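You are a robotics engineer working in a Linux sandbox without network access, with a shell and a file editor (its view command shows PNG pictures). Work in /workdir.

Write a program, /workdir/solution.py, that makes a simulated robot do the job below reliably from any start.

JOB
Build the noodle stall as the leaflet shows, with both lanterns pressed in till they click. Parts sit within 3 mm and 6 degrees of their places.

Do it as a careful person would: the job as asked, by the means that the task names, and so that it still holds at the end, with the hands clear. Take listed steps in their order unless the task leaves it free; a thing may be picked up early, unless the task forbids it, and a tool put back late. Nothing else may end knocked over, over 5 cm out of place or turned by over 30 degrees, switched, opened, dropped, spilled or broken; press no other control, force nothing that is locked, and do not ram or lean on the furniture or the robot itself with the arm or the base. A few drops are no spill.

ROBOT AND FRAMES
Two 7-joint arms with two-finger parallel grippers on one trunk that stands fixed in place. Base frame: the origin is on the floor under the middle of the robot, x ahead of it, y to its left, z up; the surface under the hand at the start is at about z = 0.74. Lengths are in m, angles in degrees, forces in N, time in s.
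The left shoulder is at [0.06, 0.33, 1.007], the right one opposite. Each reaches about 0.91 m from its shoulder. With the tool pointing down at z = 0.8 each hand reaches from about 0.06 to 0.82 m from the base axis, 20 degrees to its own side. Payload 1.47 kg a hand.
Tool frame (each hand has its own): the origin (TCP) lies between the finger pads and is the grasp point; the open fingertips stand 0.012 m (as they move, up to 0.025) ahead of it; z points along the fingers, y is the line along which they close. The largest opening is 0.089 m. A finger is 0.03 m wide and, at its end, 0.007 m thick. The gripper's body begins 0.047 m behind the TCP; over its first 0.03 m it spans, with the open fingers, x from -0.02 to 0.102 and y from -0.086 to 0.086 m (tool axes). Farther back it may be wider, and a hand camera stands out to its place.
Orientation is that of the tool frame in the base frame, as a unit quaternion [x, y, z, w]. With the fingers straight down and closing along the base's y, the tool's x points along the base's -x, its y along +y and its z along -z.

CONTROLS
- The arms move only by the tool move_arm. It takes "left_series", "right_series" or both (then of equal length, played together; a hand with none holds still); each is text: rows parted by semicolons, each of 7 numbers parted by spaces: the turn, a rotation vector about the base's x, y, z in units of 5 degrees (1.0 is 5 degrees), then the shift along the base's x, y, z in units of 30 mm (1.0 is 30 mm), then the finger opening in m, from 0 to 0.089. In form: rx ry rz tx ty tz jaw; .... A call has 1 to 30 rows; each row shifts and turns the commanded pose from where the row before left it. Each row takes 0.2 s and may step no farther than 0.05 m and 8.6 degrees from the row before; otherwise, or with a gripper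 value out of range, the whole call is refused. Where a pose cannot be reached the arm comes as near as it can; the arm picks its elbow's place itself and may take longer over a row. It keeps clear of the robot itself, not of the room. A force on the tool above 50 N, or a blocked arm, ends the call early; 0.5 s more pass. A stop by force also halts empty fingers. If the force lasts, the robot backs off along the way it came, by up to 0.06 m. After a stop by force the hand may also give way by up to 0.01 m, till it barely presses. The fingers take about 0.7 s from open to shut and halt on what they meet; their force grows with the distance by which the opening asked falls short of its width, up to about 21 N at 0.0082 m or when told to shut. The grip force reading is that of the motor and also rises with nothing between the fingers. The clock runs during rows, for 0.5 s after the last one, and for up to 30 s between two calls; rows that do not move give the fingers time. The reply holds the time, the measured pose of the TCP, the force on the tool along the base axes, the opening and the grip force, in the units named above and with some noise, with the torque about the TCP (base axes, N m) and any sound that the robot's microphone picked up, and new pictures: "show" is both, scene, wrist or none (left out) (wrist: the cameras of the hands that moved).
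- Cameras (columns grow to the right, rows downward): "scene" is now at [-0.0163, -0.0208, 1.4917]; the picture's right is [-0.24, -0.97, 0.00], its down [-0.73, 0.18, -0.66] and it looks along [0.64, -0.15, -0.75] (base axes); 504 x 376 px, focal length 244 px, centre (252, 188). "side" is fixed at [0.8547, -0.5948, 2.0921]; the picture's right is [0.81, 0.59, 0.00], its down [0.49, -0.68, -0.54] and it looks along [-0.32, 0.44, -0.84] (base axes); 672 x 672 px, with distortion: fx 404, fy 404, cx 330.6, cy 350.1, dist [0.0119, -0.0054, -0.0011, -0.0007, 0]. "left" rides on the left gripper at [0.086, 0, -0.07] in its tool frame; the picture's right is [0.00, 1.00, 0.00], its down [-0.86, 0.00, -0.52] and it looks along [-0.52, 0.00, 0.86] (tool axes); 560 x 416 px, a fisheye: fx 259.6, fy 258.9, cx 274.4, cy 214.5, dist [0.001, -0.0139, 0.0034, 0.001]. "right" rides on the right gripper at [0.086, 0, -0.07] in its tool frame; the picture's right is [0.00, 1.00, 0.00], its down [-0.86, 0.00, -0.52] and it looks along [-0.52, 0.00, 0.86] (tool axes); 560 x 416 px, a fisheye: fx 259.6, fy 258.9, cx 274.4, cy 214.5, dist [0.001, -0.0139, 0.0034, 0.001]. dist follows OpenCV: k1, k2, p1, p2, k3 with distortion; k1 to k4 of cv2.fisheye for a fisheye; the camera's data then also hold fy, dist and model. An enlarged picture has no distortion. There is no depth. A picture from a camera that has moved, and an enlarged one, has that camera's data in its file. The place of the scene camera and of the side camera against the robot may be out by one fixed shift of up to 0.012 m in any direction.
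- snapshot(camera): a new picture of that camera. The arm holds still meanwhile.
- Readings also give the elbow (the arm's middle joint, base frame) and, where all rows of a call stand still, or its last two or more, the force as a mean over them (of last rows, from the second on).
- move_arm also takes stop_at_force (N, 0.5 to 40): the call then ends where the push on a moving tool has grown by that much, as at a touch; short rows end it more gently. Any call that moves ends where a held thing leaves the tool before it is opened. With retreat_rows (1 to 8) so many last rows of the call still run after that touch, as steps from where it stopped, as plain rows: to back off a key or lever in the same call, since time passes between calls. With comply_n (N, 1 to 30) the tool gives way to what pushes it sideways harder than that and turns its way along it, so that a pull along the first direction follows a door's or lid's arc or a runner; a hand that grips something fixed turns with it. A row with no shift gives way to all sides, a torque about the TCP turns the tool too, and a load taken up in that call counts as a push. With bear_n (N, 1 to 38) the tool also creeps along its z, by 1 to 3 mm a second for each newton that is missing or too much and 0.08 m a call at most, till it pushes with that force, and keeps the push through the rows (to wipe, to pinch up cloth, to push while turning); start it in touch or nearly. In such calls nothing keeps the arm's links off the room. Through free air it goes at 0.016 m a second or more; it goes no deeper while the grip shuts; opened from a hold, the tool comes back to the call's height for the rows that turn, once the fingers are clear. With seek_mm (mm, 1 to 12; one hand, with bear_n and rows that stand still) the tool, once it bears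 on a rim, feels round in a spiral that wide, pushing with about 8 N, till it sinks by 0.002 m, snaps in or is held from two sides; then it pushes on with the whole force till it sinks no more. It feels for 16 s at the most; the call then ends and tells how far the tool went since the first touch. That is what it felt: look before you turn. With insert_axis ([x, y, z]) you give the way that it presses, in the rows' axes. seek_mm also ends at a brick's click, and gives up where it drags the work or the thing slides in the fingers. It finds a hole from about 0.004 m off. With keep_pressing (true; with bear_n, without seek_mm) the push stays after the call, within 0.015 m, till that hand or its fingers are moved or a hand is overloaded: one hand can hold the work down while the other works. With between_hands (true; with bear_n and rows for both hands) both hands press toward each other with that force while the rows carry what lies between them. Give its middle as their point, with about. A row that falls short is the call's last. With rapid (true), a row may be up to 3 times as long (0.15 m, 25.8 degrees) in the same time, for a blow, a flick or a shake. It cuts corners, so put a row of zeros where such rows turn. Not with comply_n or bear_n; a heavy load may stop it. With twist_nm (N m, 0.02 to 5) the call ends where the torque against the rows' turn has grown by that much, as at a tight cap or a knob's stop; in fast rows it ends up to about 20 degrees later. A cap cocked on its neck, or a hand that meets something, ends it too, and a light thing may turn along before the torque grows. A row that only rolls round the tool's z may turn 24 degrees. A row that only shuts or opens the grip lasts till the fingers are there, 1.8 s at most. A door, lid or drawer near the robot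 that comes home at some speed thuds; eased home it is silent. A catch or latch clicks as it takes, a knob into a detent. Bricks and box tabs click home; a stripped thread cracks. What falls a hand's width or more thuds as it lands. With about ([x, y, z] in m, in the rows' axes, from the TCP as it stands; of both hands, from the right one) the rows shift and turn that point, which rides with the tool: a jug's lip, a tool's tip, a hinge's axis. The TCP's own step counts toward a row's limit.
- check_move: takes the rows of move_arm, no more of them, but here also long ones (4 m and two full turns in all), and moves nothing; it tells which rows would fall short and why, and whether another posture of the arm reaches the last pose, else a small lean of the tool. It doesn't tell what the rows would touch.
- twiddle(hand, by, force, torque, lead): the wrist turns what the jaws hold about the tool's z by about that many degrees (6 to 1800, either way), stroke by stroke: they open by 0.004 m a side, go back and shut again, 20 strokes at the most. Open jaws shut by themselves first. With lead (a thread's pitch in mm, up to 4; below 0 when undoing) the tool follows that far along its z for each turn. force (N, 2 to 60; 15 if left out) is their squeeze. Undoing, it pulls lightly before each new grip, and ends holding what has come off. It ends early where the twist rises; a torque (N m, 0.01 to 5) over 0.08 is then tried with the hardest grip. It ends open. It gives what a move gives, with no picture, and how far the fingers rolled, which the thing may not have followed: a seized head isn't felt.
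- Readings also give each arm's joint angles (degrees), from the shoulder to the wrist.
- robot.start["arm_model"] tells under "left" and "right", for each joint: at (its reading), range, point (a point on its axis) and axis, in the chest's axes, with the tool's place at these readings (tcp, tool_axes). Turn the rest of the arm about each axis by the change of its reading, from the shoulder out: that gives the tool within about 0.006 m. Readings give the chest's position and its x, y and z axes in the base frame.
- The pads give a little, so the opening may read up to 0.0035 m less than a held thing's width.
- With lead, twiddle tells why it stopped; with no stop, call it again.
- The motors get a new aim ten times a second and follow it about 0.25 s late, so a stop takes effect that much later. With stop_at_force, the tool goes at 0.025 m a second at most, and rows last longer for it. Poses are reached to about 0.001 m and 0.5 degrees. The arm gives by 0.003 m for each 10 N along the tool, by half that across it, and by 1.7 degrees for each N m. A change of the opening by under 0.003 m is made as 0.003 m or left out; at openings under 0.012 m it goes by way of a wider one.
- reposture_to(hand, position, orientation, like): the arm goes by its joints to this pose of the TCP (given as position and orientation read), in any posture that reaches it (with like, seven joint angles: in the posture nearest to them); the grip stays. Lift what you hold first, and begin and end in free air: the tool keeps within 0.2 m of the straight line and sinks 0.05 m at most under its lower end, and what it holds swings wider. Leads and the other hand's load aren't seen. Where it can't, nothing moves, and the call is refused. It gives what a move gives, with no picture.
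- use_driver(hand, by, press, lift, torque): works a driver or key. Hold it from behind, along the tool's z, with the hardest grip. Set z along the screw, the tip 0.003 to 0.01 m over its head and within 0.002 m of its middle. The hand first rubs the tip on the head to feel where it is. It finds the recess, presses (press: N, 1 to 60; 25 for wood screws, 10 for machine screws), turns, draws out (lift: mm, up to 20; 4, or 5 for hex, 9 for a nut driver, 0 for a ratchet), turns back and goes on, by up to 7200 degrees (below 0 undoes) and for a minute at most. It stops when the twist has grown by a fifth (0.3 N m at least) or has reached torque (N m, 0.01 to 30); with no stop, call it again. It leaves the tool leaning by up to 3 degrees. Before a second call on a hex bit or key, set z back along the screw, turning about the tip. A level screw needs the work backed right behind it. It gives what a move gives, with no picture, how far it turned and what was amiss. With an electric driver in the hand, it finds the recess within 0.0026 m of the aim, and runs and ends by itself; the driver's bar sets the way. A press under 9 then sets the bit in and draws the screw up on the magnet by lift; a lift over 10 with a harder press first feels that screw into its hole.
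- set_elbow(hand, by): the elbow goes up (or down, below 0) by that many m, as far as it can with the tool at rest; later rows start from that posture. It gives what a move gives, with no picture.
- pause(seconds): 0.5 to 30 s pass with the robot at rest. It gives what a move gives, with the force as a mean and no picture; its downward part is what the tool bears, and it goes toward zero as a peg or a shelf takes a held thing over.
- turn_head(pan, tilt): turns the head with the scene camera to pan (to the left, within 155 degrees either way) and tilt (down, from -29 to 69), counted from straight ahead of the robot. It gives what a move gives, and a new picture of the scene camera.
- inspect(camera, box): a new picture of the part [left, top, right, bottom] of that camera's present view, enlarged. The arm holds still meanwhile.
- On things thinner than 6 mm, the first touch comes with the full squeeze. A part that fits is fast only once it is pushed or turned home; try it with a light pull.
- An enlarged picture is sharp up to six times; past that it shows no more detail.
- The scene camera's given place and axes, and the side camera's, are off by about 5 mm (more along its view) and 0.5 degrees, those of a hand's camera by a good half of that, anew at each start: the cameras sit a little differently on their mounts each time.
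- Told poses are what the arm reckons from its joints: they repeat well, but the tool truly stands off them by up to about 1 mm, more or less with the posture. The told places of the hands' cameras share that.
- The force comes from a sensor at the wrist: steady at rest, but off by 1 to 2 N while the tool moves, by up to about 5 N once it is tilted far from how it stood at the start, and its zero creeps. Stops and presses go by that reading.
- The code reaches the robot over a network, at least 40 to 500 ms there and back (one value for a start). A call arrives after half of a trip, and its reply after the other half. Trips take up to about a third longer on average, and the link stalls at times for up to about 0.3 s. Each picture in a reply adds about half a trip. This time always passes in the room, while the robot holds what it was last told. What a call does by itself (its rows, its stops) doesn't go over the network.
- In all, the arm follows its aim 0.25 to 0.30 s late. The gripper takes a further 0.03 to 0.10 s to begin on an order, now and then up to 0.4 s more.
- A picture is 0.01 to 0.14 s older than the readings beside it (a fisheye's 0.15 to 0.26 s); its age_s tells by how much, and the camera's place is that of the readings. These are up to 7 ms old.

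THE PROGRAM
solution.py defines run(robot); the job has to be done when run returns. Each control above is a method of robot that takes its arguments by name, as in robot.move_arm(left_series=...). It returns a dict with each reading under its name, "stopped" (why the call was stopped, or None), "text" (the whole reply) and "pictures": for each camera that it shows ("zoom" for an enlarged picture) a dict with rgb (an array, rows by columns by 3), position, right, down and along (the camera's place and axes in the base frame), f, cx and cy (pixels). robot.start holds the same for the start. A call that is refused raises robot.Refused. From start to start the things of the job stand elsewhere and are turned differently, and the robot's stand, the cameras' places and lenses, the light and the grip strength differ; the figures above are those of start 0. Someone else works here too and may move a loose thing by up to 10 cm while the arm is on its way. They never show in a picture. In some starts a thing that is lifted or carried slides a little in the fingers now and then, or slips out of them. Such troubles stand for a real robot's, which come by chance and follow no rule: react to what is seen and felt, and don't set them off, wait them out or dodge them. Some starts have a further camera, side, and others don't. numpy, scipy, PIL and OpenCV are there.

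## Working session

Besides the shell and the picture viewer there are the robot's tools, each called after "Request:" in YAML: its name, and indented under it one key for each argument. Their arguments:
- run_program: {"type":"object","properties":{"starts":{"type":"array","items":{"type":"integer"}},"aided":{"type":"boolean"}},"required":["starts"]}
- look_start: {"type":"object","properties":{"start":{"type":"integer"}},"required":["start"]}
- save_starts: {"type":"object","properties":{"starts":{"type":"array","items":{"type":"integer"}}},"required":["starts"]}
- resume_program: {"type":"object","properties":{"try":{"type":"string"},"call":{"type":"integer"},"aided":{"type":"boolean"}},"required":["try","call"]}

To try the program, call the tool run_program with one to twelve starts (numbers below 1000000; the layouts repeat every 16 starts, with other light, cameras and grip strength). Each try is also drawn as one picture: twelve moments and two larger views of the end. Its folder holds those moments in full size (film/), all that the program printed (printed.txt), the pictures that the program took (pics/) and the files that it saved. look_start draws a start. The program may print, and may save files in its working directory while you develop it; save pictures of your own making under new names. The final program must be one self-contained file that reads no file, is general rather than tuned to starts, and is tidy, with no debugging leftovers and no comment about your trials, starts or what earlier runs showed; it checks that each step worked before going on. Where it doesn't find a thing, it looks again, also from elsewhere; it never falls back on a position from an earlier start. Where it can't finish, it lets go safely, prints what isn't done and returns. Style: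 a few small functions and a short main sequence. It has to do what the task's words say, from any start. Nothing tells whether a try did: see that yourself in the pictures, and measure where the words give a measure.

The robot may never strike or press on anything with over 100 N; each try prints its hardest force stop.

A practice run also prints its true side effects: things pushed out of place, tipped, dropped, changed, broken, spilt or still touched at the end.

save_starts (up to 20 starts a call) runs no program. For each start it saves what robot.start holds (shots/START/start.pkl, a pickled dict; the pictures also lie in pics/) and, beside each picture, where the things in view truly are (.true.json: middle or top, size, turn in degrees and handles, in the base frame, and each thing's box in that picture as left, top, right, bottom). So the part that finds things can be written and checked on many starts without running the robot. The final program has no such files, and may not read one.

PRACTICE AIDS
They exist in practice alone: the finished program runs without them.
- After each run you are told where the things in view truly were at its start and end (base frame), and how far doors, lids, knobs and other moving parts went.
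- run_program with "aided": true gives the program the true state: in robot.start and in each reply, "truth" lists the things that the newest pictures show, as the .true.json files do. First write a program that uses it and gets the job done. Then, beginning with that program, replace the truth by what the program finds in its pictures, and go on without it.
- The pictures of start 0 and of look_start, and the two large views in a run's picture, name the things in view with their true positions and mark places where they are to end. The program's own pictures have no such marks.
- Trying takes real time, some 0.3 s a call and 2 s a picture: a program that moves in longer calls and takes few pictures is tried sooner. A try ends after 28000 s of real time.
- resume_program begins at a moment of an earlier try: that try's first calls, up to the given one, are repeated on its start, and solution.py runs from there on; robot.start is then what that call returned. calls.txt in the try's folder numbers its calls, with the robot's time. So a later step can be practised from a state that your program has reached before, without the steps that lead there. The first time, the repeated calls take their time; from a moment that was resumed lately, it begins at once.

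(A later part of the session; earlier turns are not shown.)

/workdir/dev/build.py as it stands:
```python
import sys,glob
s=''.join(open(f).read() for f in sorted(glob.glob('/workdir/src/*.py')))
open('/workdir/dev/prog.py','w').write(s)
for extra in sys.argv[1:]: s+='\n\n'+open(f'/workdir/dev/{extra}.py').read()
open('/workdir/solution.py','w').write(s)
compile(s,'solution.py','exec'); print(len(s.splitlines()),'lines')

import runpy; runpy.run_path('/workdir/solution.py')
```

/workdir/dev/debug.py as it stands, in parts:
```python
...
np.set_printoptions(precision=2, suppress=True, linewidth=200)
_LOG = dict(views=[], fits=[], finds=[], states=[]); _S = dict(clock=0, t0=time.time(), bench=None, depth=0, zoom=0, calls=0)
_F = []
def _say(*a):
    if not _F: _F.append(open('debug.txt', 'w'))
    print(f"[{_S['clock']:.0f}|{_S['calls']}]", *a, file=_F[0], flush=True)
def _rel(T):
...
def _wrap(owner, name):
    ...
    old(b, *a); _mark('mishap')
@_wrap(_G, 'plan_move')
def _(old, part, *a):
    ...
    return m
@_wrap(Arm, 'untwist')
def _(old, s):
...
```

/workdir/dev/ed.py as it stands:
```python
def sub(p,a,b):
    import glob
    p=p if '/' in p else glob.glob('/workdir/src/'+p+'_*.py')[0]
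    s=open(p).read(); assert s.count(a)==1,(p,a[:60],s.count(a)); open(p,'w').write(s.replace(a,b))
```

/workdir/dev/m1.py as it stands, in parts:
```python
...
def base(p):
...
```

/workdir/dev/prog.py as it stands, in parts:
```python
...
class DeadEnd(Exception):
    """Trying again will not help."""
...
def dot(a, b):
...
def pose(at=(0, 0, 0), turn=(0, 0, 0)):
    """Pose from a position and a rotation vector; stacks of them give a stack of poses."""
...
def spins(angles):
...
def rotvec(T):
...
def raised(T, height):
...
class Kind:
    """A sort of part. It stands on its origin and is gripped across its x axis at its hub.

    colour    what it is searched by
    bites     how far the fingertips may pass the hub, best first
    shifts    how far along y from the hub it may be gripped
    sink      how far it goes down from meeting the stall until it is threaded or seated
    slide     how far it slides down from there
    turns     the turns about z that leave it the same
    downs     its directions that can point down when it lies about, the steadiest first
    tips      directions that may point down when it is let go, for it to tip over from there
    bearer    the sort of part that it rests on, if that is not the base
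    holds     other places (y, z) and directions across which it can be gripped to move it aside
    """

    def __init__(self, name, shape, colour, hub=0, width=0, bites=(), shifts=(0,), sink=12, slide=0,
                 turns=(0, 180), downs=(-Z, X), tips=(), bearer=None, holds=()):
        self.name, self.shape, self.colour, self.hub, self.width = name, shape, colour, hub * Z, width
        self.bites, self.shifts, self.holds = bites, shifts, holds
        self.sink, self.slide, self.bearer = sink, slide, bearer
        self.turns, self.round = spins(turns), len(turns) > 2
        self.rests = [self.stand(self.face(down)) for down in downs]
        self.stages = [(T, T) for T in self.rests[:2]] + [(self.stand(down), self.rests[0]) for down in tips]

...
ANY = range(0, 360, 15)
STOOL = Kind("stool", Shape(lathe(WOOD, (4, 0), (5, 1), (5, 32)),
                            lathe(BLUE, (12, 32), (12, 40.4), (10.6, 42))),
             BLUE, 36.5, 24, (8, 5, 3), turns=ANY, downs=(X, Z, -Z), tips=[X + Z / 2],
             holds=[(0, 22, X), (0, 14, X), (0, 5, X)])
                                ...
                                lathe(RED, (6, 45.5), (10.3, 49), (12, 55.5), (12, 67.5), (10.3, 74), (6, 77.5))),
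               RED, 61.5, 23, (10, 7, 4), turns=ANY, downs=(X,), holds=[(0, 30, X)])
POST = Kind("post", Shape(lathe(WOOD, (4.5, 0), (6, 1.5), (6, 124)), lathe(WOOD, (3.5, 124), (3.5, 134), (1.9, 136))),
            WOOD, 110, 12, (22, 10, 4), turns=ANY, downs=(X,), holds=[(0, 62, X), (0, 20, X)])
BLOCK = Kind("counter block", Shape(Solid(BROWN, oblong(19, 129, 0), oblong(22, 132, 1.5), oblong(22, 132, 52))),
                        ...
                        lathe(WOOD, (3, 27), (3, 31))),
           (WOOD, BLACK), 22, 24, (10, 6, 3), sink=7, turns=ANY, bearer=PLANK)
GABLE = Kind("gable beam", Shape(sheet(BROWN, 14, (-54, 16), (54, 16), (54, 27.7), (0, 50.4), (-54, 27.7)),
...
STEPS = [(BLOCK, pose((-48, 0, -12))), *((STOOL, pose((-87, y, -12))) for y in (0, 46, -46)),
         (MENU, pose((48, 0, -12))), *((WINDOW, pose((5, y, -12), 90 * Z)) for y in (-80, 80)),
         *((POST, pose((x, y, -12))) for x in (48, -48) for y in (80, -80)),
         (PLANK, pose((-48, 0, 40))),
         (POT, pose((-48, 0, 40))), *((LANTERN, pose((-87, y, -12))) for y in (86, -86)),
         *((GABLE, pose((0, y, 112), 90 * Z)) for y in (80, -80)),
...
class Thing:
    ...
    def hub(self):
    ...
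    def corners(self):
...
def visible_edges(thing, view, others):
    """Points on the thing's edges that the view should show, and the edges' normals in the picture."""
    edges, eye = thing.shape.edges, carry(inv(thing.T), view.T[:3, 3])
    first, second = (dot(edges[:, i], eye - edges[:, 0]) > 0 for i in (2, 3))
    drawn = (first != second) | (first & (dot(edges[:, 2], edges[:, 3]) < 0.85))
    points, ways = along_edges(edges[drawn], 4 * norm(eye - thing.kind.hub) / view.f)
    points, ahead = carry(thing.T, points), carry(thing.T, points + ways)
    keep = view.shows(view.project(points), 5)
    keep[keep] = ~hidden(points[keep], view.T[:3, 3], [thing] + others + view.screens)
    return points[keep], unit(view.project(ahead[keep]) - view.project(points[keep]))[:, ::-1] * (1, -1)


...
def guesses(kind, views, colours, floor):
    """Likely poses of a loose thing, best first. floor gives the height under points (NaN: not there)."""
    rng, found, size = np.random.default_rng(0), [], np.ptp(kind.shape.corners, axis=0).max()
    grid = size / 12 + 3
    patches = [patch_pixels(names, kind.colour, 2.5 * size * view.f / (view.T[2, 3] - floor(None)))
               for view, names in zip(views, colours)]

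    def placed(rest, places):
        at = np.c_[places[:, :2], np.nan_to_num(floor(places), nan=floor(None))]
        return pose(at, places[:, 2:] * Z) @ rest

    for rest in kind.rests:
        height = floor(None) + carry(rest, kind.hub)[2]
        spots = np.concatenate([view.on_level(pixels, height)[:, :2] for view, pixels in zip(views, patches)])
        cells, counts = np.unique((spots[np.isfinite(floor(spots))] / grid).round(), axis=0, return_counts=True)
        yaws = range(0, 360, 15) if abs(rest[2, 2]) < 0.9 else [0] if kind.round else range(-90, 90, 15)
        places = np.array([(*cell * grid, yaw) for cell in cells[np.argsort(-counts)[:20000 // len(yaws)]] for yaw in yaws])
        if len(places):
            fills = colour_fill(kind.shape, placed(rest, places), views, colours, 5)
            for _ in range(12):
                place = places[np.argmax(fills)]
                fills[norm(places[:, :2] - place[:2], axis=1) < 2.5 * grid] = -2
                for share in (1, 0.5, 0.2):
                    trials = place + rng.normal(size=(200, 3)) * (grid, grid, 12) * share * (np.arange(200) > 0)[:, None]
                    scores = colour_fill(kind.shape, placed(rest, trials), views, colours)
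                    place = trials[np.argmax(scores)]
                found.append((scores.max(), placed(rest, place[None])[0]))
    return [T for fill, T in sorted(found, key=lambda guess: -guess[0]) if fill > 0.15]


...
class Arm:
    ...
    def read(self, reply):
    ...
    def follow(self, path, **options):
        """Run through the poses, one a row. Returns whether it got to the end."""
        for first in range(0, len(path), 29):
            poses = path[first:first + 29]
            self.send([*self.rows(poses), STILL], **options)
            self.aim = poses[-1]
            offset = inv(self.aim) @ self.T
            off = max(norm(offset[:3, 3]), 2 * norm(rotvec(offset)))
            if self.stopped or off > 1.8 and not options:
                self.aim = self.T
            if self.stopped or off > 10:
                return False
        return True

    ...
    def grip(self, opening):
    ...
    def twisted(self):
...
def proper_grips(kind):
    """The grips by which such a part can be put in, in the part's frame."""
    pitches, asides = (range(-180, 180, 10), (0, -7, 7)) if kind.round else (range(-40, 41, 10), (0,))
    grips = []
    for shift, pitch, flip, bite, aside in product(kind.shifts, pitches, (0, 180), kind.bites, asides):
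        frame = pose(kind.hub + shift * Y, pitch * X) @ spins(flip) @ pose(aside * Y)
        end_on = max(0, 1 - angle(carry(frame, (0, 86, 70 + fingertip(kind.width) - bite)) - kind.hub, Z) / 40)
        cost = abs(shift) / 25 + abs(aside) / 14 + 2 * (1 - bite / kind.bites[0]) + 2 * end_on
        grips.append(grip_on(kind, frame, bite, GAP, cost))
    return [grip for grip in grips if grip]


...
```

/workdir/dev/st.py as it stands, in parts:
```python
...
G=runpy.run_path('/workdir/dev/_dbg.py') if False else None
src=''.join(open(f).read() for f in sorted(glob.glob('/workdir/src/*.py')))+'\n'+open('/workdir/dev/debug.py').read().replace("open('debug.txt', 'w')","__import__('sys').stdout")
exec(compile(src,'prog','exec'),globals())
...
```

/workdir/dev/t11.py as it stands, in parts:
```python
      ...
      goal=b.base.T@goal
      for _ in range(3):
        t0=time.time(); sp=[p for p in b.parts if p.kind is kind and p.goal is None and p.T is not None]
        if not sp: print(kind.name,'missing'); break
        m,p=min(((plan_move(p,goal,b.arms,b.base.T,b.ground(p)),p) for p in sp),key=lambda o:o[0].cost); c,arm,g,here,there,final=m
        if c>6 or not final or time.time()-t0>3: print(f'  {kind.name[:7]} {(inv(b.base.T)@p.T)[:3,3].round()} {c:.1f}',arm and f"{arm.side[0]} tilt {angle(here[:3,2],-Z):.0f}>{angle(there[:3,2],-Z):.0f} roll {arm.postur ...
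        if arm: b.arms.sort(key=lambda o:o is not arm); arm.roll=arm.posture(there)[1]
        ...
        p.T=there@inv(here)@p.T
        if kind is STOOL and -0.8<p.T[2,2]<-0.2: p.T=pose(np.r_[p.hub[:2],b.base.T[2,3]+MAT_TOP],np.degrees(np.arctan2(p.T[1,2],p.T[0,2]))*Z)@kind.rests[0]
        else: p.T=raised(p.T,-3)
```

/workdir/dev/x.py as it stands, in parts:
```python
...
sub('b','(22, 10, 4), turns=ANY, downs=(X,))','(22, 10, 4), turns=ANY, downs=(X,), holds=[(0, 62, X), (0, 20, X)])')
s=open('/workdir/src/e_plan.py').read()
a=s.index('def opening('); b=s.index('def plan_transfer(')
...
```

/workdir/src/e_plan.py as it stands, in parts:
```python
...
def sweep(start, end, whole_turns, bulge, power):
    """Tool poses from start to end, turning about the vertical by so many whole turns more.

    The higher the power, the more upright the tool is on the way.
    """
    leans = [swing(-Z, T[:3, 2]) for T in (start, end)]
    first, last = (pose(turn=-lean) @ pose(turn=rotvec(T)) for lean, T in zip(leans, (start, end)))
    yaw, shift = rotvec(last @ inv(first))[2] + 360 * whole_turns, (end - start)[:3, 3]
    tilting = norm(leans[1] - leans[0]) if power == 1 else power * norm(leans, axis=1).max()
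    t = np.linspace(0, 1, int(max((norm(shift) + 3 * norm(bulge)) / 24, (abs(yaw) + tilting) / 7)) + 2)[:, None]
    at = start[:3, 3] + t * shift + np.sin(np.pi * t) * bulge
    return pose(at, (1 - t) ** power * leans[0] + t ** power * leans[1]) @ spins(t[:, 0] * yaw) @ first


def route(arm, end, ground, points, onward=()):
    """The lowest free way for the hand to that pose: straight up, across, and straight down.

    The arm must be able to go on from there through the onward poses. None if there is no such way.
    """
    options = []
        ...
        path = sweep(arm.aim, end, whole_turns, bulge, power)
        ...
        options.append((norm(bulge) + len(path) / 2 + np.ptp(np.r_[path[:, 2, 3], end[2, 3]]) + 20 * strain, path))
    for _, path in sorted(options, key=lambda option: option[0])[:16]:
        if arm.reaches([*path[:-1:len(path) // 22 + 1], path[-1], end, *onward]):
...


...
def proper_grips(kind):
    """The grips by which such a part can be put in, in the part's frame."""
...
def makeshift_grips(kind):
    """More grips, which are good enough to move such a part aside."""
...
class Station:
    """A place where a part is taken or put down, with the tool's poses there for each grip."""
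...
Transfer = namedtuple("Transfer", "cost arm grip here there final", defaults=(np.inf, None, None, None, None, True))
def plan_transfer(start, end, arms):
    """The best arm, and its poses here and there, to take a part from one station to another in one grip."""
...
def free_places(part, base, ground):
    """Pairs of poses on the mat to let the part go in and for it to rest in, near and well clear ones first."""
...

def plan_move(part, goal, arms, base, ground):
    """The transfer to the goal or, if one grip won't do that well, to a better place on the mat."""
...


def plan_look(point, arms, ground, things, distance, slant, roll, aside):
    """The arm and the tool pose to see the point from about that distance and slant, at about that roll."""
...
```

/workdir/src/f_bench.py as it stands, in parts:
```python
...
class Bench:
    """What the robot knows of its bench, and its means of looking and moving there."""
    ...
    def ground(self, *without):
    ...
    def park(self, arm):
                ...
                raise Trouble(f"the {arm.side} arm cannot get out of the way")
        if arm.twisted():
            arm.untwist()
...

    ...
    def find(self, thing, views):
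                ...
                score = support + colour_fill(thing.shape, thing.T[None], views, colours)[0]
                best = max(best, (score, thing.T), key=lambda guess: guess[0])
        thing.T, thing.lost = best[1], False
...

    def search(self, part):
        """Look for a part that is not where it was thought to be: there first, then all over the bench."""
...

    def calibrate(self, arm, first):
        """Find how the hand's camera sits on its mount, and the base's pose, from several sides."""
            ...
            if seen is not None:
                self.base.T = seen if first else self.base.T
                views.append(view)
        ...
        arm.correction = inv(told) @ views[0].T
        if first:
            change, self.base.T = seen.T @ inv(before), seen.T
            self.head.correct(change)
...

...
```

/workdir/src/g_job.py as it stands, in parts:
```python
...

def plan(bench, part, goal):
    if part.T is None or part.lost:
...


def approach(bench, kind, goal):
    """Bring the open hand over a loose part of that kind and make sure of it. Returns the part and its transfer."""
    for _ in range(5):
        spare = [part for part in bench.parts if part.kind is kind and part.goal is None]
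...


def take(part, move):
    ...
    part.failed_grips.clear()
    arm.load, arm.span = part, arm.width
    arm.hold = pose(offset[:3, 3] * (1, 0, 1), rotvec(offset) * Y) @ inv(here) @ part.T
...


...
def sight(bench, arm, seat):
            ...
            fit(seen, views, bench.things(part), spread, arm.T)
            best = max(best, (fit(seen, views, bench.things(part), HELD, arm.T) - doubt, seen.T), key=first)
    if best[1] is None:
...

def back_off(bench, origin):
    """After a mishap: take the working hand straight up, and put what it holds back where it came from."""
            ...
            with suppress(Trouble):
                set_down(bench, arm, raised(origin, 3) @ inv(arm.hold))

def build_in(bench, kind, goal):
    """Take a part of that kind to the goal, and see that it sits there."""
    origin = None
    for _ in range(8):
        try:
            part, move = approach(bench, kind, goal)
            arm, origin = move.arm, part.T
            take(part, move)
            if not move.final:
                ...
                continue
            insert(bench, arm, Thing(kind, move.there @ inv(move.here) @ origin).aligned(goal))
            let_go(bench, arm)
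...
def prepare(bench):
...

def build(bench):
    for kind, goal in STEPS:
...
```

View /workdir/start0/pics/000_side.png

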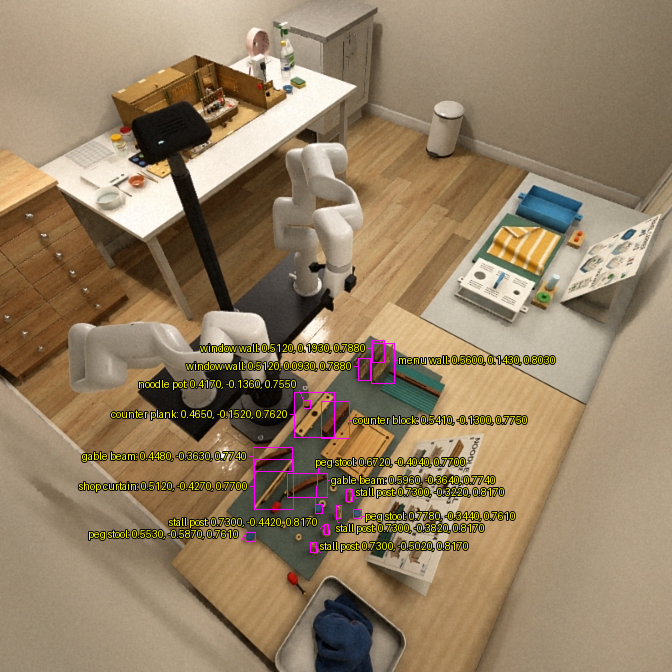

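```bash
cd /workdir/dev; cat > p.py <<'E'
from ed import sub
import re
s=open('/workdir/src/e_plan.py').read()
a=s.index('def plan_move('); b=s.index('def plan_look(')
s=s[:a]+'''def plan_direct(part, goal, arms, ground):
    """The transfer that takes the part to the goal in one grip."""
    end = Station(part.kind, goal, proper_grips(part.kind), ground)
    return plan_transfer(Station(part.kind, part.T, end.grips, ground, part.failed_grips), end, arms)


def plan_detour(part, goal, arms, base, ground):
    """The transfer to a place on the mat from which the part can be taken to the goal."""
    kind, best = part.kind, Transfer()
    start = Station(kind, part.T, makeshift_grips(kind), ground, part.failed_grips)
    end = Station(kind, goal, proper_grips(kind), ground)
    if plan_transfer(start, start, arms).arm:
        for tried, (T, rest) in enumerate(free_places(part, base, ground)[:150]):
            if tried > 20 and best.cost < 40:
                break
            cost = 2 + min(plan_transfer(Station(kind, rest, end.grips, ground), end, arms).cost, 40)
            if cost < best.cost:
                move = plan_transfer(start, Station(kind, raised(T, 3), start.grips, ground), arms)
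                best = min(best, move._replace(cost=cost + move.cost, final=False), key=first)
    return best


'''+s[b:]
s=s.replace('key=lambda option: option[0]','key=first')
s=s.replace("first, last = (pose(turn=-lean)","begin, finish = (pose(turn=-lean)").replace("rotvec(last @ inv(first))[2]","rotvec(finish @ inv(begin))[2]").replace("spins(t[:, 0] * yaw) @ first","spins(t[:, 0] * yaw) @ begin")
open('/workdir/src/e_plan.py','w').write(s)
sub('c',"""    first, second = (dot(edges[:, i], eye - edges[:, 0]) > 0 for i in (2, 3))
    drawn = (first != second) | (first & (""","""    left, right = (dot(edges[:, i], eye - edges[:, 0]) > 0 for i in (2, 3))
    drawn = (left != right) | (left & (""")
sub('c',"sorted(found, key=lambda guess: -guess[0])","sorted(found, key=first, reverse=True)")
sub('d',"""        for first in range(0, len(path), 29):
            poses = path[first:first + 29]""","""        for i in range(0, len(path), 29):
            poses = path[i:i + 29]""")
s=open('/workdir/src/f_bench.py').read()
s=s.replace("key=lambda guess: guess[0]","key=first").replace("def calibrate(self, arm, first)","def calibrate(self, arm, leading)").replace("seen if first else","seen if leading else").replace("        if first:\n","        if leading:\n")
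open('/workdir/src/f_bench.py','w').write(s)
s=open('/workdir/src/g_job.py').read()
a=s.index('def plan('); b=s.index('        if arm.twisted():')
s=s[:a]+'''def choose(bench, kind, goal):
    """The best next transfer toward getting a part of that kind to the goal, and the part that it moves."""
    loose = [part for part in bench.parts if part.goal is None]
    spare = [part for part in loose if part.kind is kind]
    for part in spare:
        if part.T is None or part.lost:
            bench.search(part)
    options = [(plan_direct(part, goal, bench.arms, bench.ground(part)), part) for part in spare]
    if all(move.cost > 12 for move, _ in options):
        options += [(plan_detour(part, goal, bench.arms, bench.base.T, bench.ground(part)), part) for part in spare]
    move, part = min(options, key=lambda option: option[0].cost)
    if move.arm:
        return move, part
    gaps = [(norm(other.corners - part.hub, axis=1).min(), other) for other in loose if other.T is not None]
    for gap, other in sorted(gaps, key=first):
        if other is not part and gap < 110 and other.corners[:, 2].max() > part.hub[2]:
            place = bench.base.T @ next(place for sort, place in STEPS if sort is other.kind)
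            move = plan_detour(other, place, bench.arms, bench.base.T, bench.ground(other))
            if move.arm:
                return move, other
    raise DeadEnd(f"there is no way to grip the {kind.name}")


def approach(bench, kind, goal):
    """Bring the open hand over the part to take next and make sure of it. Returns the part and its transfer."""
    for _ in range(5):
        move, part = choose(bench, kind, goal)
        arm, before = move.arm, part.T
'''+s[b:]
s=s.replace("""    for _ in range(8):
        try:
            part, move = approach""","""    for _ in range(10):
        try:
            part, move = approach""")
a=s.index('def build(bench)')
s=s[:a]+'''def unfinished(bench):
    """The leaflet's steps that are still to do."""
    steps = [(kind, goal if bench.base.T is None else bench.base.T @ goal) for kind, goal in STEPS]
    return [(kind, goal) for kind, goal in steps
            if not any(part.kind is kind and np.array_equal(part.goal, goal) for part in bench.parts)]


def build(bench):
    for kind, goal in unfinished(bench):
        build_in(bench, kind, goal)


def withdraw(bench):
    """Lay down what is still held, and take the working hand away from the stall."""
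    with suppress(Trouble):
        back_off(bench)
    with suppress(Trouble):
        if bench.busy:
            bench.park(bench.busy)


def run(robot):
    bench = Bench(robot)
    try:
        prepare(bench)
        build(bench)
    except (Trouble, DeadEnd) as reason:
        print(f"Stopping: {reason}.")
    withdraw(bench)
    missing = [kind.name for kind, _ in unfinished(bench)]
    print(f"Not put in: {', '.join(missing)}." if missing else "The stall is built.")
'''
s=s.replace("def back_off(bench, origin):","def back_off(bench):").replace("raised(origin, 3) @ inv(arm.hold))","raised(arm.origin, 3) @ inv(arm.hold))")
s=s.replace("    origin = None\n","").replace("back_off(bench, origin)","back_off(bench)").replace("            arm, origin = move.arm, part.T\n","            arm = move.arm\n").replace("inv(move.here) @ origin)","inv(move.here) @ arm.origin)")
s=s.replace("arm.load, arm.span = part, arm.width","arm.load, arm.span, arm.origin = part, arm.width, part.T")
open('/workdir/src/g_job.py','w').write(s)
s=open('debug.py').read()
a=s.index("@_wrap(_G, 'plan_move')"); b=s.index("@_wrap(Arm, 'untwist')")
s=s[:a]+'''@_wrap(_G, 'choose')
def _(old, *a):
    t = time.time(); m, part = old(*a)
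    if m.cost > 9 or not m.final: _say('  plan', part.kind.name, _rel(part.T), f'cost {m.cost:.1f} final {m.final} {time.time() - t:.0f}s')
    return m, part
'''+s[b:]
open('debug.py','w').write(s)
s=open('t11.py').read()
a=s.index("        t0=time.time(); sp="); b=s.index("        if c>6")
s=s[:a]+"""        t0=time.time()
        try: m,p=choose(b,kind,goal)
        except DeadEnd as e: print(e); break
        c,arm,g,here,there,final=m[:6]
"""+s[b:]
s=s.replace("range(3)","range(5)").replace("{kind.name[:7]}","{p.kind.name[:7]}").replace("if kind is STOOL and","if p.kind is STOOL and")
open('t11.py','w').write(s)
E
python3 p.py && python3 build.py debug goon && time python3 t11.py 023_start16 2>&1 | cut -c1-170 | head -60
```

```text
1647 lines
023_start16
  stool [-123. -430.  -24.] 0.3 r tilt 1>0 roll -29>18 tcp [ 0.  0. 54.] True w24 to [-87.   0.  42.] 3.6s
  post [  55. -165.  -18.] 48.8 r tilt 50>40 roll -65>-132 tcp [-10.  18. 118.] False w12 to [-145.  144.   12.] 33.8s
  stool [ 102. -187.  -26.] 6.3 r tilt 20>20 roll -96>21 tcp [-0.  0. 58.] True w24 to [-87. -46.  46.] 1.2s
  post [-217.  237.  -12.] 43.7 r tilt 0>0 roll 87>87 tcp [-11.  18. 110.] False w12 to [-150.  150.   12.] 16.8s
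  post [-217.  237.  -12.] 43.6 r tilt 0>0 roll 87>87 tcp [-11.  18. 110.] False w12 to [-150.  150.   12.] 16.7s
  post [-217.  237.  -12.] 43.6 r tilt 0>0 roll 87>87 tcp [-11.  18. 110.] False w12 to [-150.  150.   12.] 17.1s
  post [-217.  237.  -12.] 43.6 r tilt 0>0 roll 87>87 tcp [-11.  18. 110.] False w12 to [-150.  150.   12.] 19.4s
  post [-217.  237.  -12.] 43.6 r tilt 0>0 roll 87>87 tcp [-11.  18. 110.] False w12 to [-150.  150.   12.] 18.2s
  lantern [-123. -259.  -13.] 6.1 r tilt 22>60 roll -135>-42 tcp [-18.   2.  72.] True w24 to [-103.   95.   60.] 4.0s
  lantern [ 108. -452.  -22.] 16.8 r tilt 19>12 roll 154>125 tcp [-20.   8.  62.] False w24 to [ -28. -389.   20.] 9.5s
  lantern [  26. -367.  -14.] 6.8 r tilt 22>60 roll -75>-25 tcp [-14.   6.  78.] True w24 to [-101.  -82.   66.] 0.6s
  roof [ 22. 310. -18.] 7.6 l tilt 0>0 roll -21>70 tcp [ 0.  0. 59.] False w14 to [ -0. 270.  44.] 1.4s
real	2m35.378s
user	2m51.315s
sys	0m1.224s
```

```bash
cd /workdir/dev; cat > p.py <<'E'
from ed import sub
sub('e',"    pitches, asides = (range(-180, 180, 10), (0, -7, 7)) if kind.round else (range(-40, 41, 10), (0,))\n","    pitches = range(-180, 180, 10) if kind.round else range(-40, 41, 10)\n")
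sub('e',"kind.bites, asides):","kind.bites, kind.asides):")
sub('b',"shifts=(0,), sink=12","shifts=(0,), asides=(0,), sink=12")
sub('b',"self.bites, self.shifts, self.holds = bites, shifts, holds","self.bites, self.shifts, self.asides, self.holds = bites, shifts, asides, holds")
sub('b',"    sink      how far it goes","    asides    how far from the middle of the pads the hub may lie\n    sink      how far it goes")
sub('b',"(8, 5, 3), turns=ANY","(8, 5, 3), asides=(0, -7, 7), turns=ANY")
sub('b',"(10, 7, 4), turns=ANY","(10, 7, 4), asides=(0, -7, 7), turns=ANY")
sub('b',"(22, 10, 4), turns=ANY","(22, 10, 4), asides=(0, -7, 7, -11, 11), turns=ANY")
sub('b',"(10, 6, 3), sink=7","(10, 6, 3), asides=(0, -7, 7), sink=7")
E
python3 p.py && python3 build.py debug goon && time python3 t11.py 023_start16 2>&1 | cut -c1-170 | head -60
```

```text
1648 lines
023_start16
  stool [-123. -430.  -24.] 0.3 r tilt 1>0 roll -29>18 tcp [ 0.  0. 54.] True w24 to [-87.   0.  42.] 4.1s
  post [  55. -165.  -18.] 16.2 r tilt 60>30 roll -58>-129 tcp [ -6.  21. 114.] False w12 to [-149.  -64.   13.] 21.4s
  stool [ 102. -187.  -26.] 6.3 r tilt 20>20 roll -96>21 tcp [-0.  0. 58.] True w24 to [-87. -46.  46.] 1.4s
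  post [  55. -225.  -18.] 3.5 r tilt 20>20 roll 99>98 tcp [  5.   8. 117.] True w12 to [ 48.  89. 105.] 3.6s
  post [-164.   49.  -12.] 7.5 r tilt 40>50 roll -138>-54 tcp [ -6.  22. 115.] True w12 to [-60. -60. 103.] 0.4s
  lantern [-123. -259.  -13.] 6.1 r tilt 22>60 roll -135>-42 tcp [-18.   2.  72.] True w24 to [-103.   95.   60.] 3.8s
  lantern [ 108. -452.  -22.] 16.8 r tilt 19>12 roll 154>125 tcp [-20.   8.  62.] False w24 to [ -28. -389.   20.] 7.9s
  lantern [  26. -367.  -14.] 6.8 r tilt 22>60 roll -75>-25 tcp [-14.   6.  78.] True w24 to [-101.  -82.   66.] 0.5s
  roof [ 22. 310. -18.] 7.6 l tilt 0>0 roll -21>70 tcp [ 0.  0. 59.] False w14 to [ -0. 270.  44.] 1.4s
real	0m56.314s
user	1m13.570s
sys	0m0.938s
```

Request:
run_program:
  starts: [18,20,21,22]

```text
start 18: the program ran to its end; ended at 24 s after 40 calls; force stops 0; side effects: none; picture: runs/024_start18/film.png
truly, at the start (base frame, m): stall post middle [0.68, -0.172, 0.817], turned -90.0 degrees; stall post middle [0.68, -0.232, 0.817], turned -90.0 degrees; stall post middle [0.68, -0.292, 0.817], turned -90.0 degrees; stall post middle [0.68, -0.352, 0.817], turned -90.0 degrees; peg stool middle [0.736, -0.25, 0.749], turned 74.0 degrees; peg stool middle [0.807, -0.282, 0.761], turned -1.0 degrees; peg stool middle [0.652, -0.402, 0.77], turned 108.0 degrees; menu wall middle [0.51, 0.293, 0.803], turned -90.0 degrees; window wall middle [0.462, 0.343, 0.788], turned -90.0 degrees; window wall middle [0.462, 0.243, 0.788], turned -90.0 degrees; counter block middle [0.52, 0.123, 0.775], turned -175.0 degrees; counter plank middle [0.415, -0.002, 0.762], turned -90.0 degrees; noodle pot middle [0.422, -0.208, 0.764], turned 81.0 degrees; gable beam middle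 [0.565, -0.232, 0.774], turned 0.0 degrees; gable beam middle [0.515, -0.194, 0.774], turned 16.0 degrees; shop curtain middle [0.462, -0.277, 0.77], turned -90.0 degrees
truly, at the end (base frame, m): stall post middle [0.68, -0.172, 0.817], turned -90.0 degrees; stall post middle [0.68, -0.232, 0.817], turned -90.0 degrees; stall post middle [0.68, -0.292, 0.817], turned -90.0 degrees; stall post middle [0.68, -0.352, 0.817], turned -90.0 degrees; peg stool middle [0.736, -0.25, 0.749], turned 74.0 degrees; peg stool middle [0.807, -0.282, 0.761], turned -1.0 degrees; peg stool middle [0.652, -0.402, 0.77], turned 108.0 degrees; menu wall middle [0.51, 0.293, 0.803], turned -90.0 degrees; window wall middle [0.462, 0.343, 0.788], turned -90.0 degrees; window wall middle [0.462, 0.243, 0.788], turned -90.0 degrees; counter block middle [0.52, 0.123, 0.775], turned -175.0 degrees; counter plank middle [0.415, -0.002, 0.762], turned -90.0 degrees; noodle pot middle [0.422, -0.208, 0.764], turned 81.0 degrees; gable beam middle [0.565, -0.232, 0.774], turned 0.0 degrees; gable beam middle [0.515, -0.194, 0.774], turned 16.0 degrees; shop curtain middle [0.462, -0.277, 0.77], turned -90.0 degrees
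Stopping: the right arm cannot get out of the way.
Not put in: counter block, stool, stool, stool, menu wall, window wall, window wall, post, post, post, post, counter plank, pot, lantern, lantern, gable beam, gable beam, curtain, roof, sign.

start 20: the program ran to its end; ended at 2983 s after 1954 calls; force stops 0; side effects: none; picture: runs/024_start20/film.png
truly, at the start (base frame, m): stall post middle [0.68, -0.322, 0.817], turned -90.0 degrees; stall post middle [0.68, -0.382, 0.817], turned -90.0 degrees; stall post middle [0.68, -0.442, 0.817], turned -90.0 degrees; stall post middle [0.68, -0.502, 0.817], turned -90.0 degrees; peg stool middle [0.726, -0.29, 0.761], turned 94.0 degrees; peg stool middle [0.762, -0.483, 0.761], turned 13.0 degrees; peg stool middle [0.603, -0.587, 0.761], turned 53.0 degrees; menu wall middle [0.51, 0.143, 0.803], turned -90.0 degrees; window wall middle [0.462, 0.193, 0.788], turned -90.0 degrees; window wall middle [0.462, 0.093, 0.788], turned -90.0 degrees; counter block middle [0.474, -0.152, 0.775], turned -90.0 degrees; counter plank middle [0.415, -0.152, 0.762], turned -90.0 degrees; noodle pot middle [0.392, -0.276, 0.764], turned -1.0 degrees; gable beam middle [0.565, -0.382, 0.774], turned 0.0 degrees; gable beam middle [0.515, -0.382, 0.774], turned 0.0 degrees; shop curtain middle [0.462, -0.427, 0.77], turned -90.0 degrees
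truly, at the end (base frame, m): stall post middle [0.577, -0.076, 0.823], turned -56.0 degrees; stall post middle [0.673, -0.237, 0.823], turned -77.0 degrees; stall post middle [0.673, -0.077, 0.823], turned -59.0 degrees; stall post middle [0.577, -0.236, 0.823], turned -56.0 degrees; peg stool middle [0.538, -0.11, 0.776], turned 160.0 degrees; peg stool middle [0.538, -0.202, 0.776], turned -92.0 degrees; peg stool middle [0.538, -0.156, 0.776], turned 98.0 degrees; menu wall middle [0.673, -0.156, 0.809], turned -90.0 degrees; window wall middle [0.626, -0.076, 0.799], turned 179.0 degrees; window wall middle [0.63, -0.236, 0.794], turned 180.0 degrees; counter block middle [0.577, -0.156, 0.781], turned -90.0 degrees; counter plank middle [0.408, -0.144, 0.762], turned -90.0 degrees; noodle pot middle [0.578, -0.155, 0.822], turned 16.0 degrees; gable beam middle [0.626, -0.076, 0.904], turned 90.0 degrees; gable beam middle [0.625, -0.236, 0.904], turned 90.0 degrees; shop curtain middle [0.566, -0.157, 0.876], turned -90.0 degrees
Trying again: the counter plank does not go in.
Trying again: the counter plank does not go in.
Trying again: the counter plank does not go in.
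Trying again: the counter plank does not go in.
Trying again: the counter plank does not go in.
Trying again: the counter plank does not go in.
Trying again: the counter plank does not go in.
Trying again: the counter plank does not go in.
Trying again: the counter plank does not go in.
Trying again: the counter plank does not go in.
DEADEND the counter plank could not be put in
Not put in: counter plank.

start 21: the program ran to its end; ended at 3941 s after 1525 calls; force stops 0; side effects: stall plank on the floor; picture: runs/024_start21/film.png
truly, at the start (base frame, m): stall post middle [0.53, -0.372, 0.817], turned -90.0 degrees; stall post middle [0.53, -0.432, 0.817], turned -90.0 degrees; stall post middle [0.53, -0.492, 0.817], turned -90.0 degrees; stall post middle [0.53, -0.552, 0.817], turned -90.0 degrees; peg stool middle [0.489, -0.373, 0.77], turned -19.0 degrees; peg stool middle [0.651, -0.517, 0.761], turned -69.0 degrees; peg stool middle [0.547, -0.62, 0.77], turned -47.0 degrees; menu wall middle [0.36, 0.093, 0.803], turned -90.0 degrees; window wall middle [0.312, 0.143, 0.788], turned -90.0 degrees; window wall middle [0.312, 0.043, 0.788], turned -90.0 degrees; counter block middle [0.324, -0.202, 0.775], turned -90.0 degrees; counter plank middle [0.265, -0.202, 0.762], turned -90.0 degrees; noodle pot middle [0.274, -0.421, 0.764], turned 101.0 degrees; gable beam middle [0.415, -0.432, 0.774], turned 0.0 degrees; gable beam middle [0.365, -0.432, 0.774], turned 0.0 degrees; shop curtain middle [0.312, -0.477, 0.77], turned -90.0 degrees
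truly, at the end (base frame, m): stall post middle [0.523, -0.126, 0.823], turned -57.0 degrees; stall post middle [0.453, -0.456, 0.755], turned -179.0 degrees; stall post middle [0.427, -0.126, 0.823], turned -40.0 degrees; stall post middle [0.523, -0.287, 0.823], turned -56.0 degrees; peg stool middle [0.49, -0.413, 0.758], turned 17.0 degrees; peg stool middle [0.388, -0.206, 0.776], turned -165.0 degrees; peg stool middle [0.388, -0.161, 0.776], turned -121.0 degrees; menu wall middle [0.525, -0.207, 0.809], turned -90.0 degrees; window wall middle [0.48, -0.287, 0.794], turned -180.0 degrees; window wall middle [0.481, -0.127, 0.794], turned -180.0 degrees; counter block middle [0.427, -0.207, 0.781], turned -90.0 degrees; counter plank middle [0.44, 0.077, 0.062], turned -22.0 degrees; noodle pot middle [0.274, -0.421, 0.764], turned 101.0 degrees; gable beam middle [0.413, -0.435, 0.774], turned 1.0 degrees; gable beam middle [0.365, -0.432, 0.774], turned 0.0 degrees; shop curtain middle [0.312, -0.477, 0.77], turned -90.0 degrees
Trying again: the fingers missed the stool.
Trying again: the right arm did not get through.
Trying again: the stool does not stay in its place.
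Trying again: the stool does not stay in its place.
Trying again: the stool does not stay in its place.
Trying again: the stool does not stay in its place.
Trying again: the stool does not stay in its place.
Trying again: the stool does not stay in its place.
Trying again: the stool does not stay in its place.
Trying again: the stool does not stay in its place.
Trying again: the stool does not stay in its place.
DEADEND the stool could not be put in
Trying again: the post does not stay in its place.
Trying again: the post does not stay in its place.
DEADEND the post could not be put in
Trying again: the counter plank does not go in.
Trying again: the counter plank does not go in.
Trying again: the counter plank does not go in.
Trying again: the counter plank does not stay in its place.
Trying again: the fingers met something on the way to the counter plank.
Trying again: the counter plank does not go in.
Trying again: the fingers missed the counter plank.
DEADEND there is no way to grip the counter plank
Stopping: there is no way to grip the counter plank.
Not put in: stool, post, counter plank, pot, lantern, lantern, gable beam, gable beam, curtain, roof, sign.

start 22: the program ran to its end; ended at 2826 s after 1582 calls; force stops 0; side effects: none; picture: runs/024_start22/film.png
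truly, at the start (base frame, m): stall post middle [0.63, -0.322, 0.817], turned -90.0 degrees; stall post middle [0.63, -0.382, 0.817], turned -90.0 degrees; stall post middle [0.63, -0.442, 0.817], turned -90.0 degrees; stall post middle [0.63, -0.502, 0.817], turned -90.0 degrees; peg stool middle [0.684, -0.387, 0.761], turned -140.0 degrees; peg stool middle [0.685, -0.467, 0.761], turned -40.0 degrees; peg stool middle [0.371, -0.424, 0.77], turned -103.0 degrees; menu wall middle [0.46, 0.143, 0.803], turned -90.0 degrees; window wall middle [0.412, 0.193, 0.788], turned -90.0 degrees; window wall middle [0.412, 0.093, 0.788], turned -90.0 degrees; counter block middle [0.566, 0.042, 0.775], turned -112.0 degrees; counter plank middle [0.365, -0.152, 0.762], turned -90.0 degrees; noodle pot middle [0.31, -0.324, 0.751], turned 85.0 degrees; gable beam middle [0.515, -0.382, 0.774], turned 0.0 degrees; gable beam middle [0.465, -0.382, 0.774], turned 0.0 degrees; shop curtain middle [0.412, -0.427, 0.77], turned -90.0 degrees
truly, at the end (base frame, m): stall post middle [0.527, -0.077, 0.823], turned -55.0 degrees; stall post middle [0.623, -0.077, 0.823], turned -55.0 degrees; stall post middle [0.527, -0.237, 0.823], turned -78.0 degrees; stall post middle [0.623, -0.237, 0.823], turned -58.0 degrees; peg stool middle [0.488, -0.11, 0.776], turned 28.0 degrees; peg stool middle [0.488, -0.202, 0.776], turned 19.0 degrees; peg stool middle [0.488, -0.157, 0.776], turned -73.0 degrees; menu wall middle [0.623, -0.156, 0.809], turned -90.0 degrees; window wall middle [0.58, -0.237, 0.794], turned 180.0 degrees; window wall middle [0.58, -0.077, 0.794], turned -180.0 degrees; counter block middle [0.527, -0.157, 0.781], turned -90.0 degrees; counter plank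 middle [0.526, -0.157, 0.81], turned -90.0 degrees; noodle pot middle [0.526, -0.156, 0.822], turned -161.0 degrees; gable beam middle [0.575, -0.076, 0.904], turned 90.0 degrees; gable beam middle [0.575, -0.236, 0.904], turned 90.0 degrees; shop curtain middle [0.516, -0.157, 0.876], turned -90.0 degrees
Trying again: the counter plank does not go in.
Trying again: the counter plank does not go in.
Trying again: the counter plank does not go in.
Trying again: the counter plank does not go in.
Trying again: the counter plank does not go in.
DEADEND there is no way to grip the counter plank
Trying again: the gable beam does not go in.
Not put in: counter plank.
```

```bash
cd /workdir/dev; python3 lg.py 024_start18 | cut -c1-220 | head -8; awk '/STEP counter plank/{f=1} f{print; if(++n>60) exit}' ../runs/024_start22/debug.txt | cut -c1-190
```

```text
== 024_start18
   [16|7]   REFUSED check_move 56.27308 is not a number from -50 to 50 <>
   [16|7]       no reach REFUSED 56.27308 is not a number from -50 to 50 <>
   [16|8]   REFUSED check_move 56.27308 is not a number from -50 to 50 <>
   [16|9]   REFUSED check_move 56.27308 is not a number from -50 to 50 <>
   [16|10]   REFUSED check_move 56.27308 is not a number from -50 to 50 <>
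   [16|11]   REFUSED check_move 56.27308 is not a number from -50 to 50 <>
   [16|12]   REFUSED check_move 56.27308 is not a number from -50 to 50 <>
[835|464] STEP counter plank [-48.   0.  40.] tilt 0.0 yaw 0.0
[842|466]       off by [-1.52  0.54 -1.22] [24.5, -3.5, 10.4, 146.5, -11.3, 43.2, 133.7]
[842|467]   fit#245 counter plank [191] 1.00 moved [-0.3 -0.3 -0.4] [ 0. -0. -0.]
[855|474]     shut right 36.0 [-210.3    7.6   11.3] tilt 10.1 yaw -90.1 roll 138 f [-0.6 -0.6  1.2]
[862|477]       joints right [ 21.  11.   4. 110. -11.  63. 120.]
[862|481]   fit#249 counter plank [192, 193, 194, 195] 0.94 moved [-0.6 -0.1  0.3] [ 0.7  0.4 -0. ]
[862|481]   sight foot [ 0.12  0.02 35.13] rot [0.69 0.23 0.16] | seat [0. 0. 0.]
[875|486]     lower 29.0 F6: went 17.2 hit True f [-0.6 -0.9  2.1] [-46.9   0.7 112.2] tilt 0.1 yaw 0.2
[878|488]       relax from f [-0.8 -0.8  3.6] went [0.  0.1 0.2] [-0.17 -0.01 -0.08]
[878|488]     press (7,) went [-1.6  0.4 -5.8] f [-0.9 -0.9  2.4] [-48.6   1.1 106.4] tilt 0.1 yaw 0.1
[878|492]   fit#254 counter plank [196, 197, 198, 199] 0.94 moved [ 0.  -0.2  0.6] [ 3.9 -0.3 -0. ]
[878|492]   sight foot [-0.51  1.13  2.98] rot [ 4.02 -0.33  0.1 ] | seat [0. 0. 0.]
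[884|497]   sight foot [-0.34  0.6  27.98] rot [ 3.88 -0.11  0.11] | seat [0. 0. 0.]
[897|501]     lower 29.0 F6: went 30.8 hit False f [-0.6 -0.7  1. ] [-47.4   0.8  97.9] tilt 0.2 yaw 0.1
[897|505]   fit#264 counter plank [204, 205, 206, 207] 0.96 moved [ 0.2 -0.1 -0.4] [-7.1  0.1 -0.1]
[897|505]   sight foot [ 0.71  0.27 -6.65] rot [-6.95  0.19  0.02] | seat [0. 0. 0.]
[903|510]   sight foot [ 0.34 -0.28 27.79] rot [-6.91  0.42 -0.01] | seat [0. 0. 0.]
[915|513]     lower 29.0 F6: went 29.9 hit False f [-0.6 -0.9  1.6] [-47.9   0.   97.9] tilt 0.2 yaw 0.1
[915|517]   sight foot [ 0.27  0.24 -5.84] rot [-0.   -0.18  0.05] | seat [0. 0. 0.]
[921|518]       off by [ 0.39 -0.24 -2.47] [20.2, 9.9, 3.3, 112.6, -8.5, 59.9, 117.9]
[921|522]   sight foot [ 0.41  0.09 27.6 ] rot [ 0.05 -0.07  0.07] | seat [0. 0. 0.]
[933|525]     lower 29.0 F6: went 30.2 hit False f [-0.7 -1.1  1.3] [-48.    0.5  99. ] tilt 0.1 yaw 0.1
[933|529]   sight foot [ 0.17  0.38 -4.72] rot [-0.01 -0.18  0.06] | seat [0. 0. 0.]
[939|534]   sight foot [-0.13  0.13 28.33] rot [ 0.03 -0.08  0.06] | seat [0. 0. 0.]
[954|540]     lower 29.0 F6: went 30.2 hit False f [-0.9 -0.7  0.9] [-47.5   0.1  99. ] tilt 0.5 yaw -0.5
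[954|544]   fit#294 counter plank [228, 229, 230, 231] 0.95 moved [0.  0.  1.6] [ 5.9 -0.4  0.1]
[954|544]   sight foot [ 0.58  0.44 -3.62] rot [ 5.74  0.11 -0.37] | seat [0. 0. 0.]
[960|549]   sight foot [ 0.86  0.22 30.09] rot [ 5.76  0.19 -0.38] | seat [0. 0. 0.]
[972|552]     lower 29.0 F6: went 30.5 hit False f [-0.3 -0.7  1. ] [-48.3   0.2  98. ] tilt 0.1 yaw -0.0
[972|556]   sight foot [-0.27 -0.04 -5.96] rot [-0.13  0.14 -0.08] | seat [0. 0. 0.]
[979|557]       off by [-0.05  0.26 -1.97] [22.9, 12.3, 3.2, 109.6, -14.1, 64.3, 123.1]
[979|557]   TROUBLE the counter plank does not go in
[986|560]       joints right [ 27.   1.   8. 146. -17.  41. 139.]
[989|562]     lower 16.2 F6: went 16.0 hit False f [-0.8 -0.6  1. ] [-210.2    4.9   -1.3] tilt 0.2 yaw -0.1
[992|563]     lower 12.0 F4: went 6.6 hit True f [-0.6 -0.7  1.7] [-210.1    4.9   -7.9] tilt 0.1 yaw -0.1
[1003|570]   find#10 counter plank 240 [-210.8    5.4   -7.9] tilt 0.2 yaw -0.2
[1017|577]     shut right 36.0 [-210.7    8.2   12.7] tilt 10.1 yaw -90.3 roll 138 f [-0.4 -1.   1.5]
[1024|580]       joints right [ 22.  11.   3. 110. -11.  64. 120.]
[1024|584]   fit#310 counter plank [242, 243, 244, 245] 0.94 moved [-0.7 -0.3 -0.5] [ 0.1  0.3 -0.1]
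[1024|584]   sight foot [ 0.71 -0.61 35.  ] rot [ 0.09  0.47 -0.23] | seat [0. 0. 0.]
[1040|590]     lower 29.0 F6: went 30.5 hit False f [-0.9 -0.8  1.1] [-47.7  -0.8  98.8] tilt 0.5 yaw -0.2
[1040|594]   fit#315 counter plank [246, 247, 248, 249] 0.95 moved [0.  0.2 0.7] [-0.1 -0.   0. ]
[1040|594]   sight foot [ 0.2  -0.62 -4.82] rot [ 0.05  0.46 -0.25] | seat [0. 0. 0.]
[1046|599]   sight foot [ 0.3  -0.69 28.96] rot [ 0.1   0.52 -0.24] | seat [0. 0. 0.]
[1051|601]       off by [ 1.06 -0.05 -1.58] [22.2, 11.2, 2.6, 111.2, -11.3, 61.8, 120.3]
[1062|605]     lower 29.0 F6: went 30.3 hit False f [-0.5 -0.8  1.1] [-48.1  -0.1  99.1] tilt 0.1 yaw -0.3
[1062|609]   sight foot [-0.13 -0.2  -4.53] rot [-0.04 -0.02 -0.27] | seat [0. 0. 0.]
[1068|614]   sight foot [ 0.57 -0.25 28.04] rot [-0.    0.07 -0.27] | seat [0. 0. 0.]
[1084|620]     lower 29.0 F6: went 30.2 hit False f [-0.8 -1.   1.3] [-48.7  -0.2  98.9] tilt 0.4 yaw -0.2
[1084|624]   sight foot [-0.71 -0.04 -4.94] rot [-0.01  0.25 -0.23] | seat [0. 0. 0.]
[1089|629]   sight foot [-0.43 -0.44 27.9 ] rot [ 0.03  0.29 -0.23] | seat [0. 0. 0.]
[1102|634]     lower 29.0 F6: went 16.8 hit True f [-0.6 -0.6  1.8] [-47.3   1.  111.7] tilt 0.5 yaw -0.2
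[1109|638]       relax from f [-0.6 -0.9  6.3] went [-0.5 -0.1  0.7] [-0.16  0.16 -0.01]
[1109|638]     press (7,) went [-0.5 -0.   0.5] f [-0.3 -1.   0.8] [-48.    1.  112.2] tilt 0.0 yaw -0.3
[1111|643]   sight foot [-0.25  0.4  28.07] rot [ 0.15  0.01 -0.24] | seat [0. 0. 0.]
[1127|649]     lower 29.0 F6: went 29.8 hit False f [-0.5 -0.9  0.8] [-48.   -0.3  99.6] tilt 0.6 yaw -0.2
[1127|653]   sight foot [ 0.37 -0.2  -4.3 ] rot [-0.52 -0.38 -0.27] | seat [0. 0. 0.]
[1132|658]   sight foot [ 0.43 -0.15 28.28] rot [-0.47 -0.38 -0.25] | seat [0. 0. 0.]
[1144|661]     lower 29.0 F6: went 28.8 hit False f [-0.4 -1.   2.7] [-48.1   0.4  99.2] tilt 0.3 yaw 0.1
[1144|665]   fit#360 counter plank [282, 283, 284, 285] 0.94 moved [-0.  -0.5  1.5] [ 8.1 -0.6  0. ]
[1144|665]   sight foot [-0.09  0.61 -3.14] rot [ 8.4  -0.6   0.18] | seat [0. 0. 0.]
```

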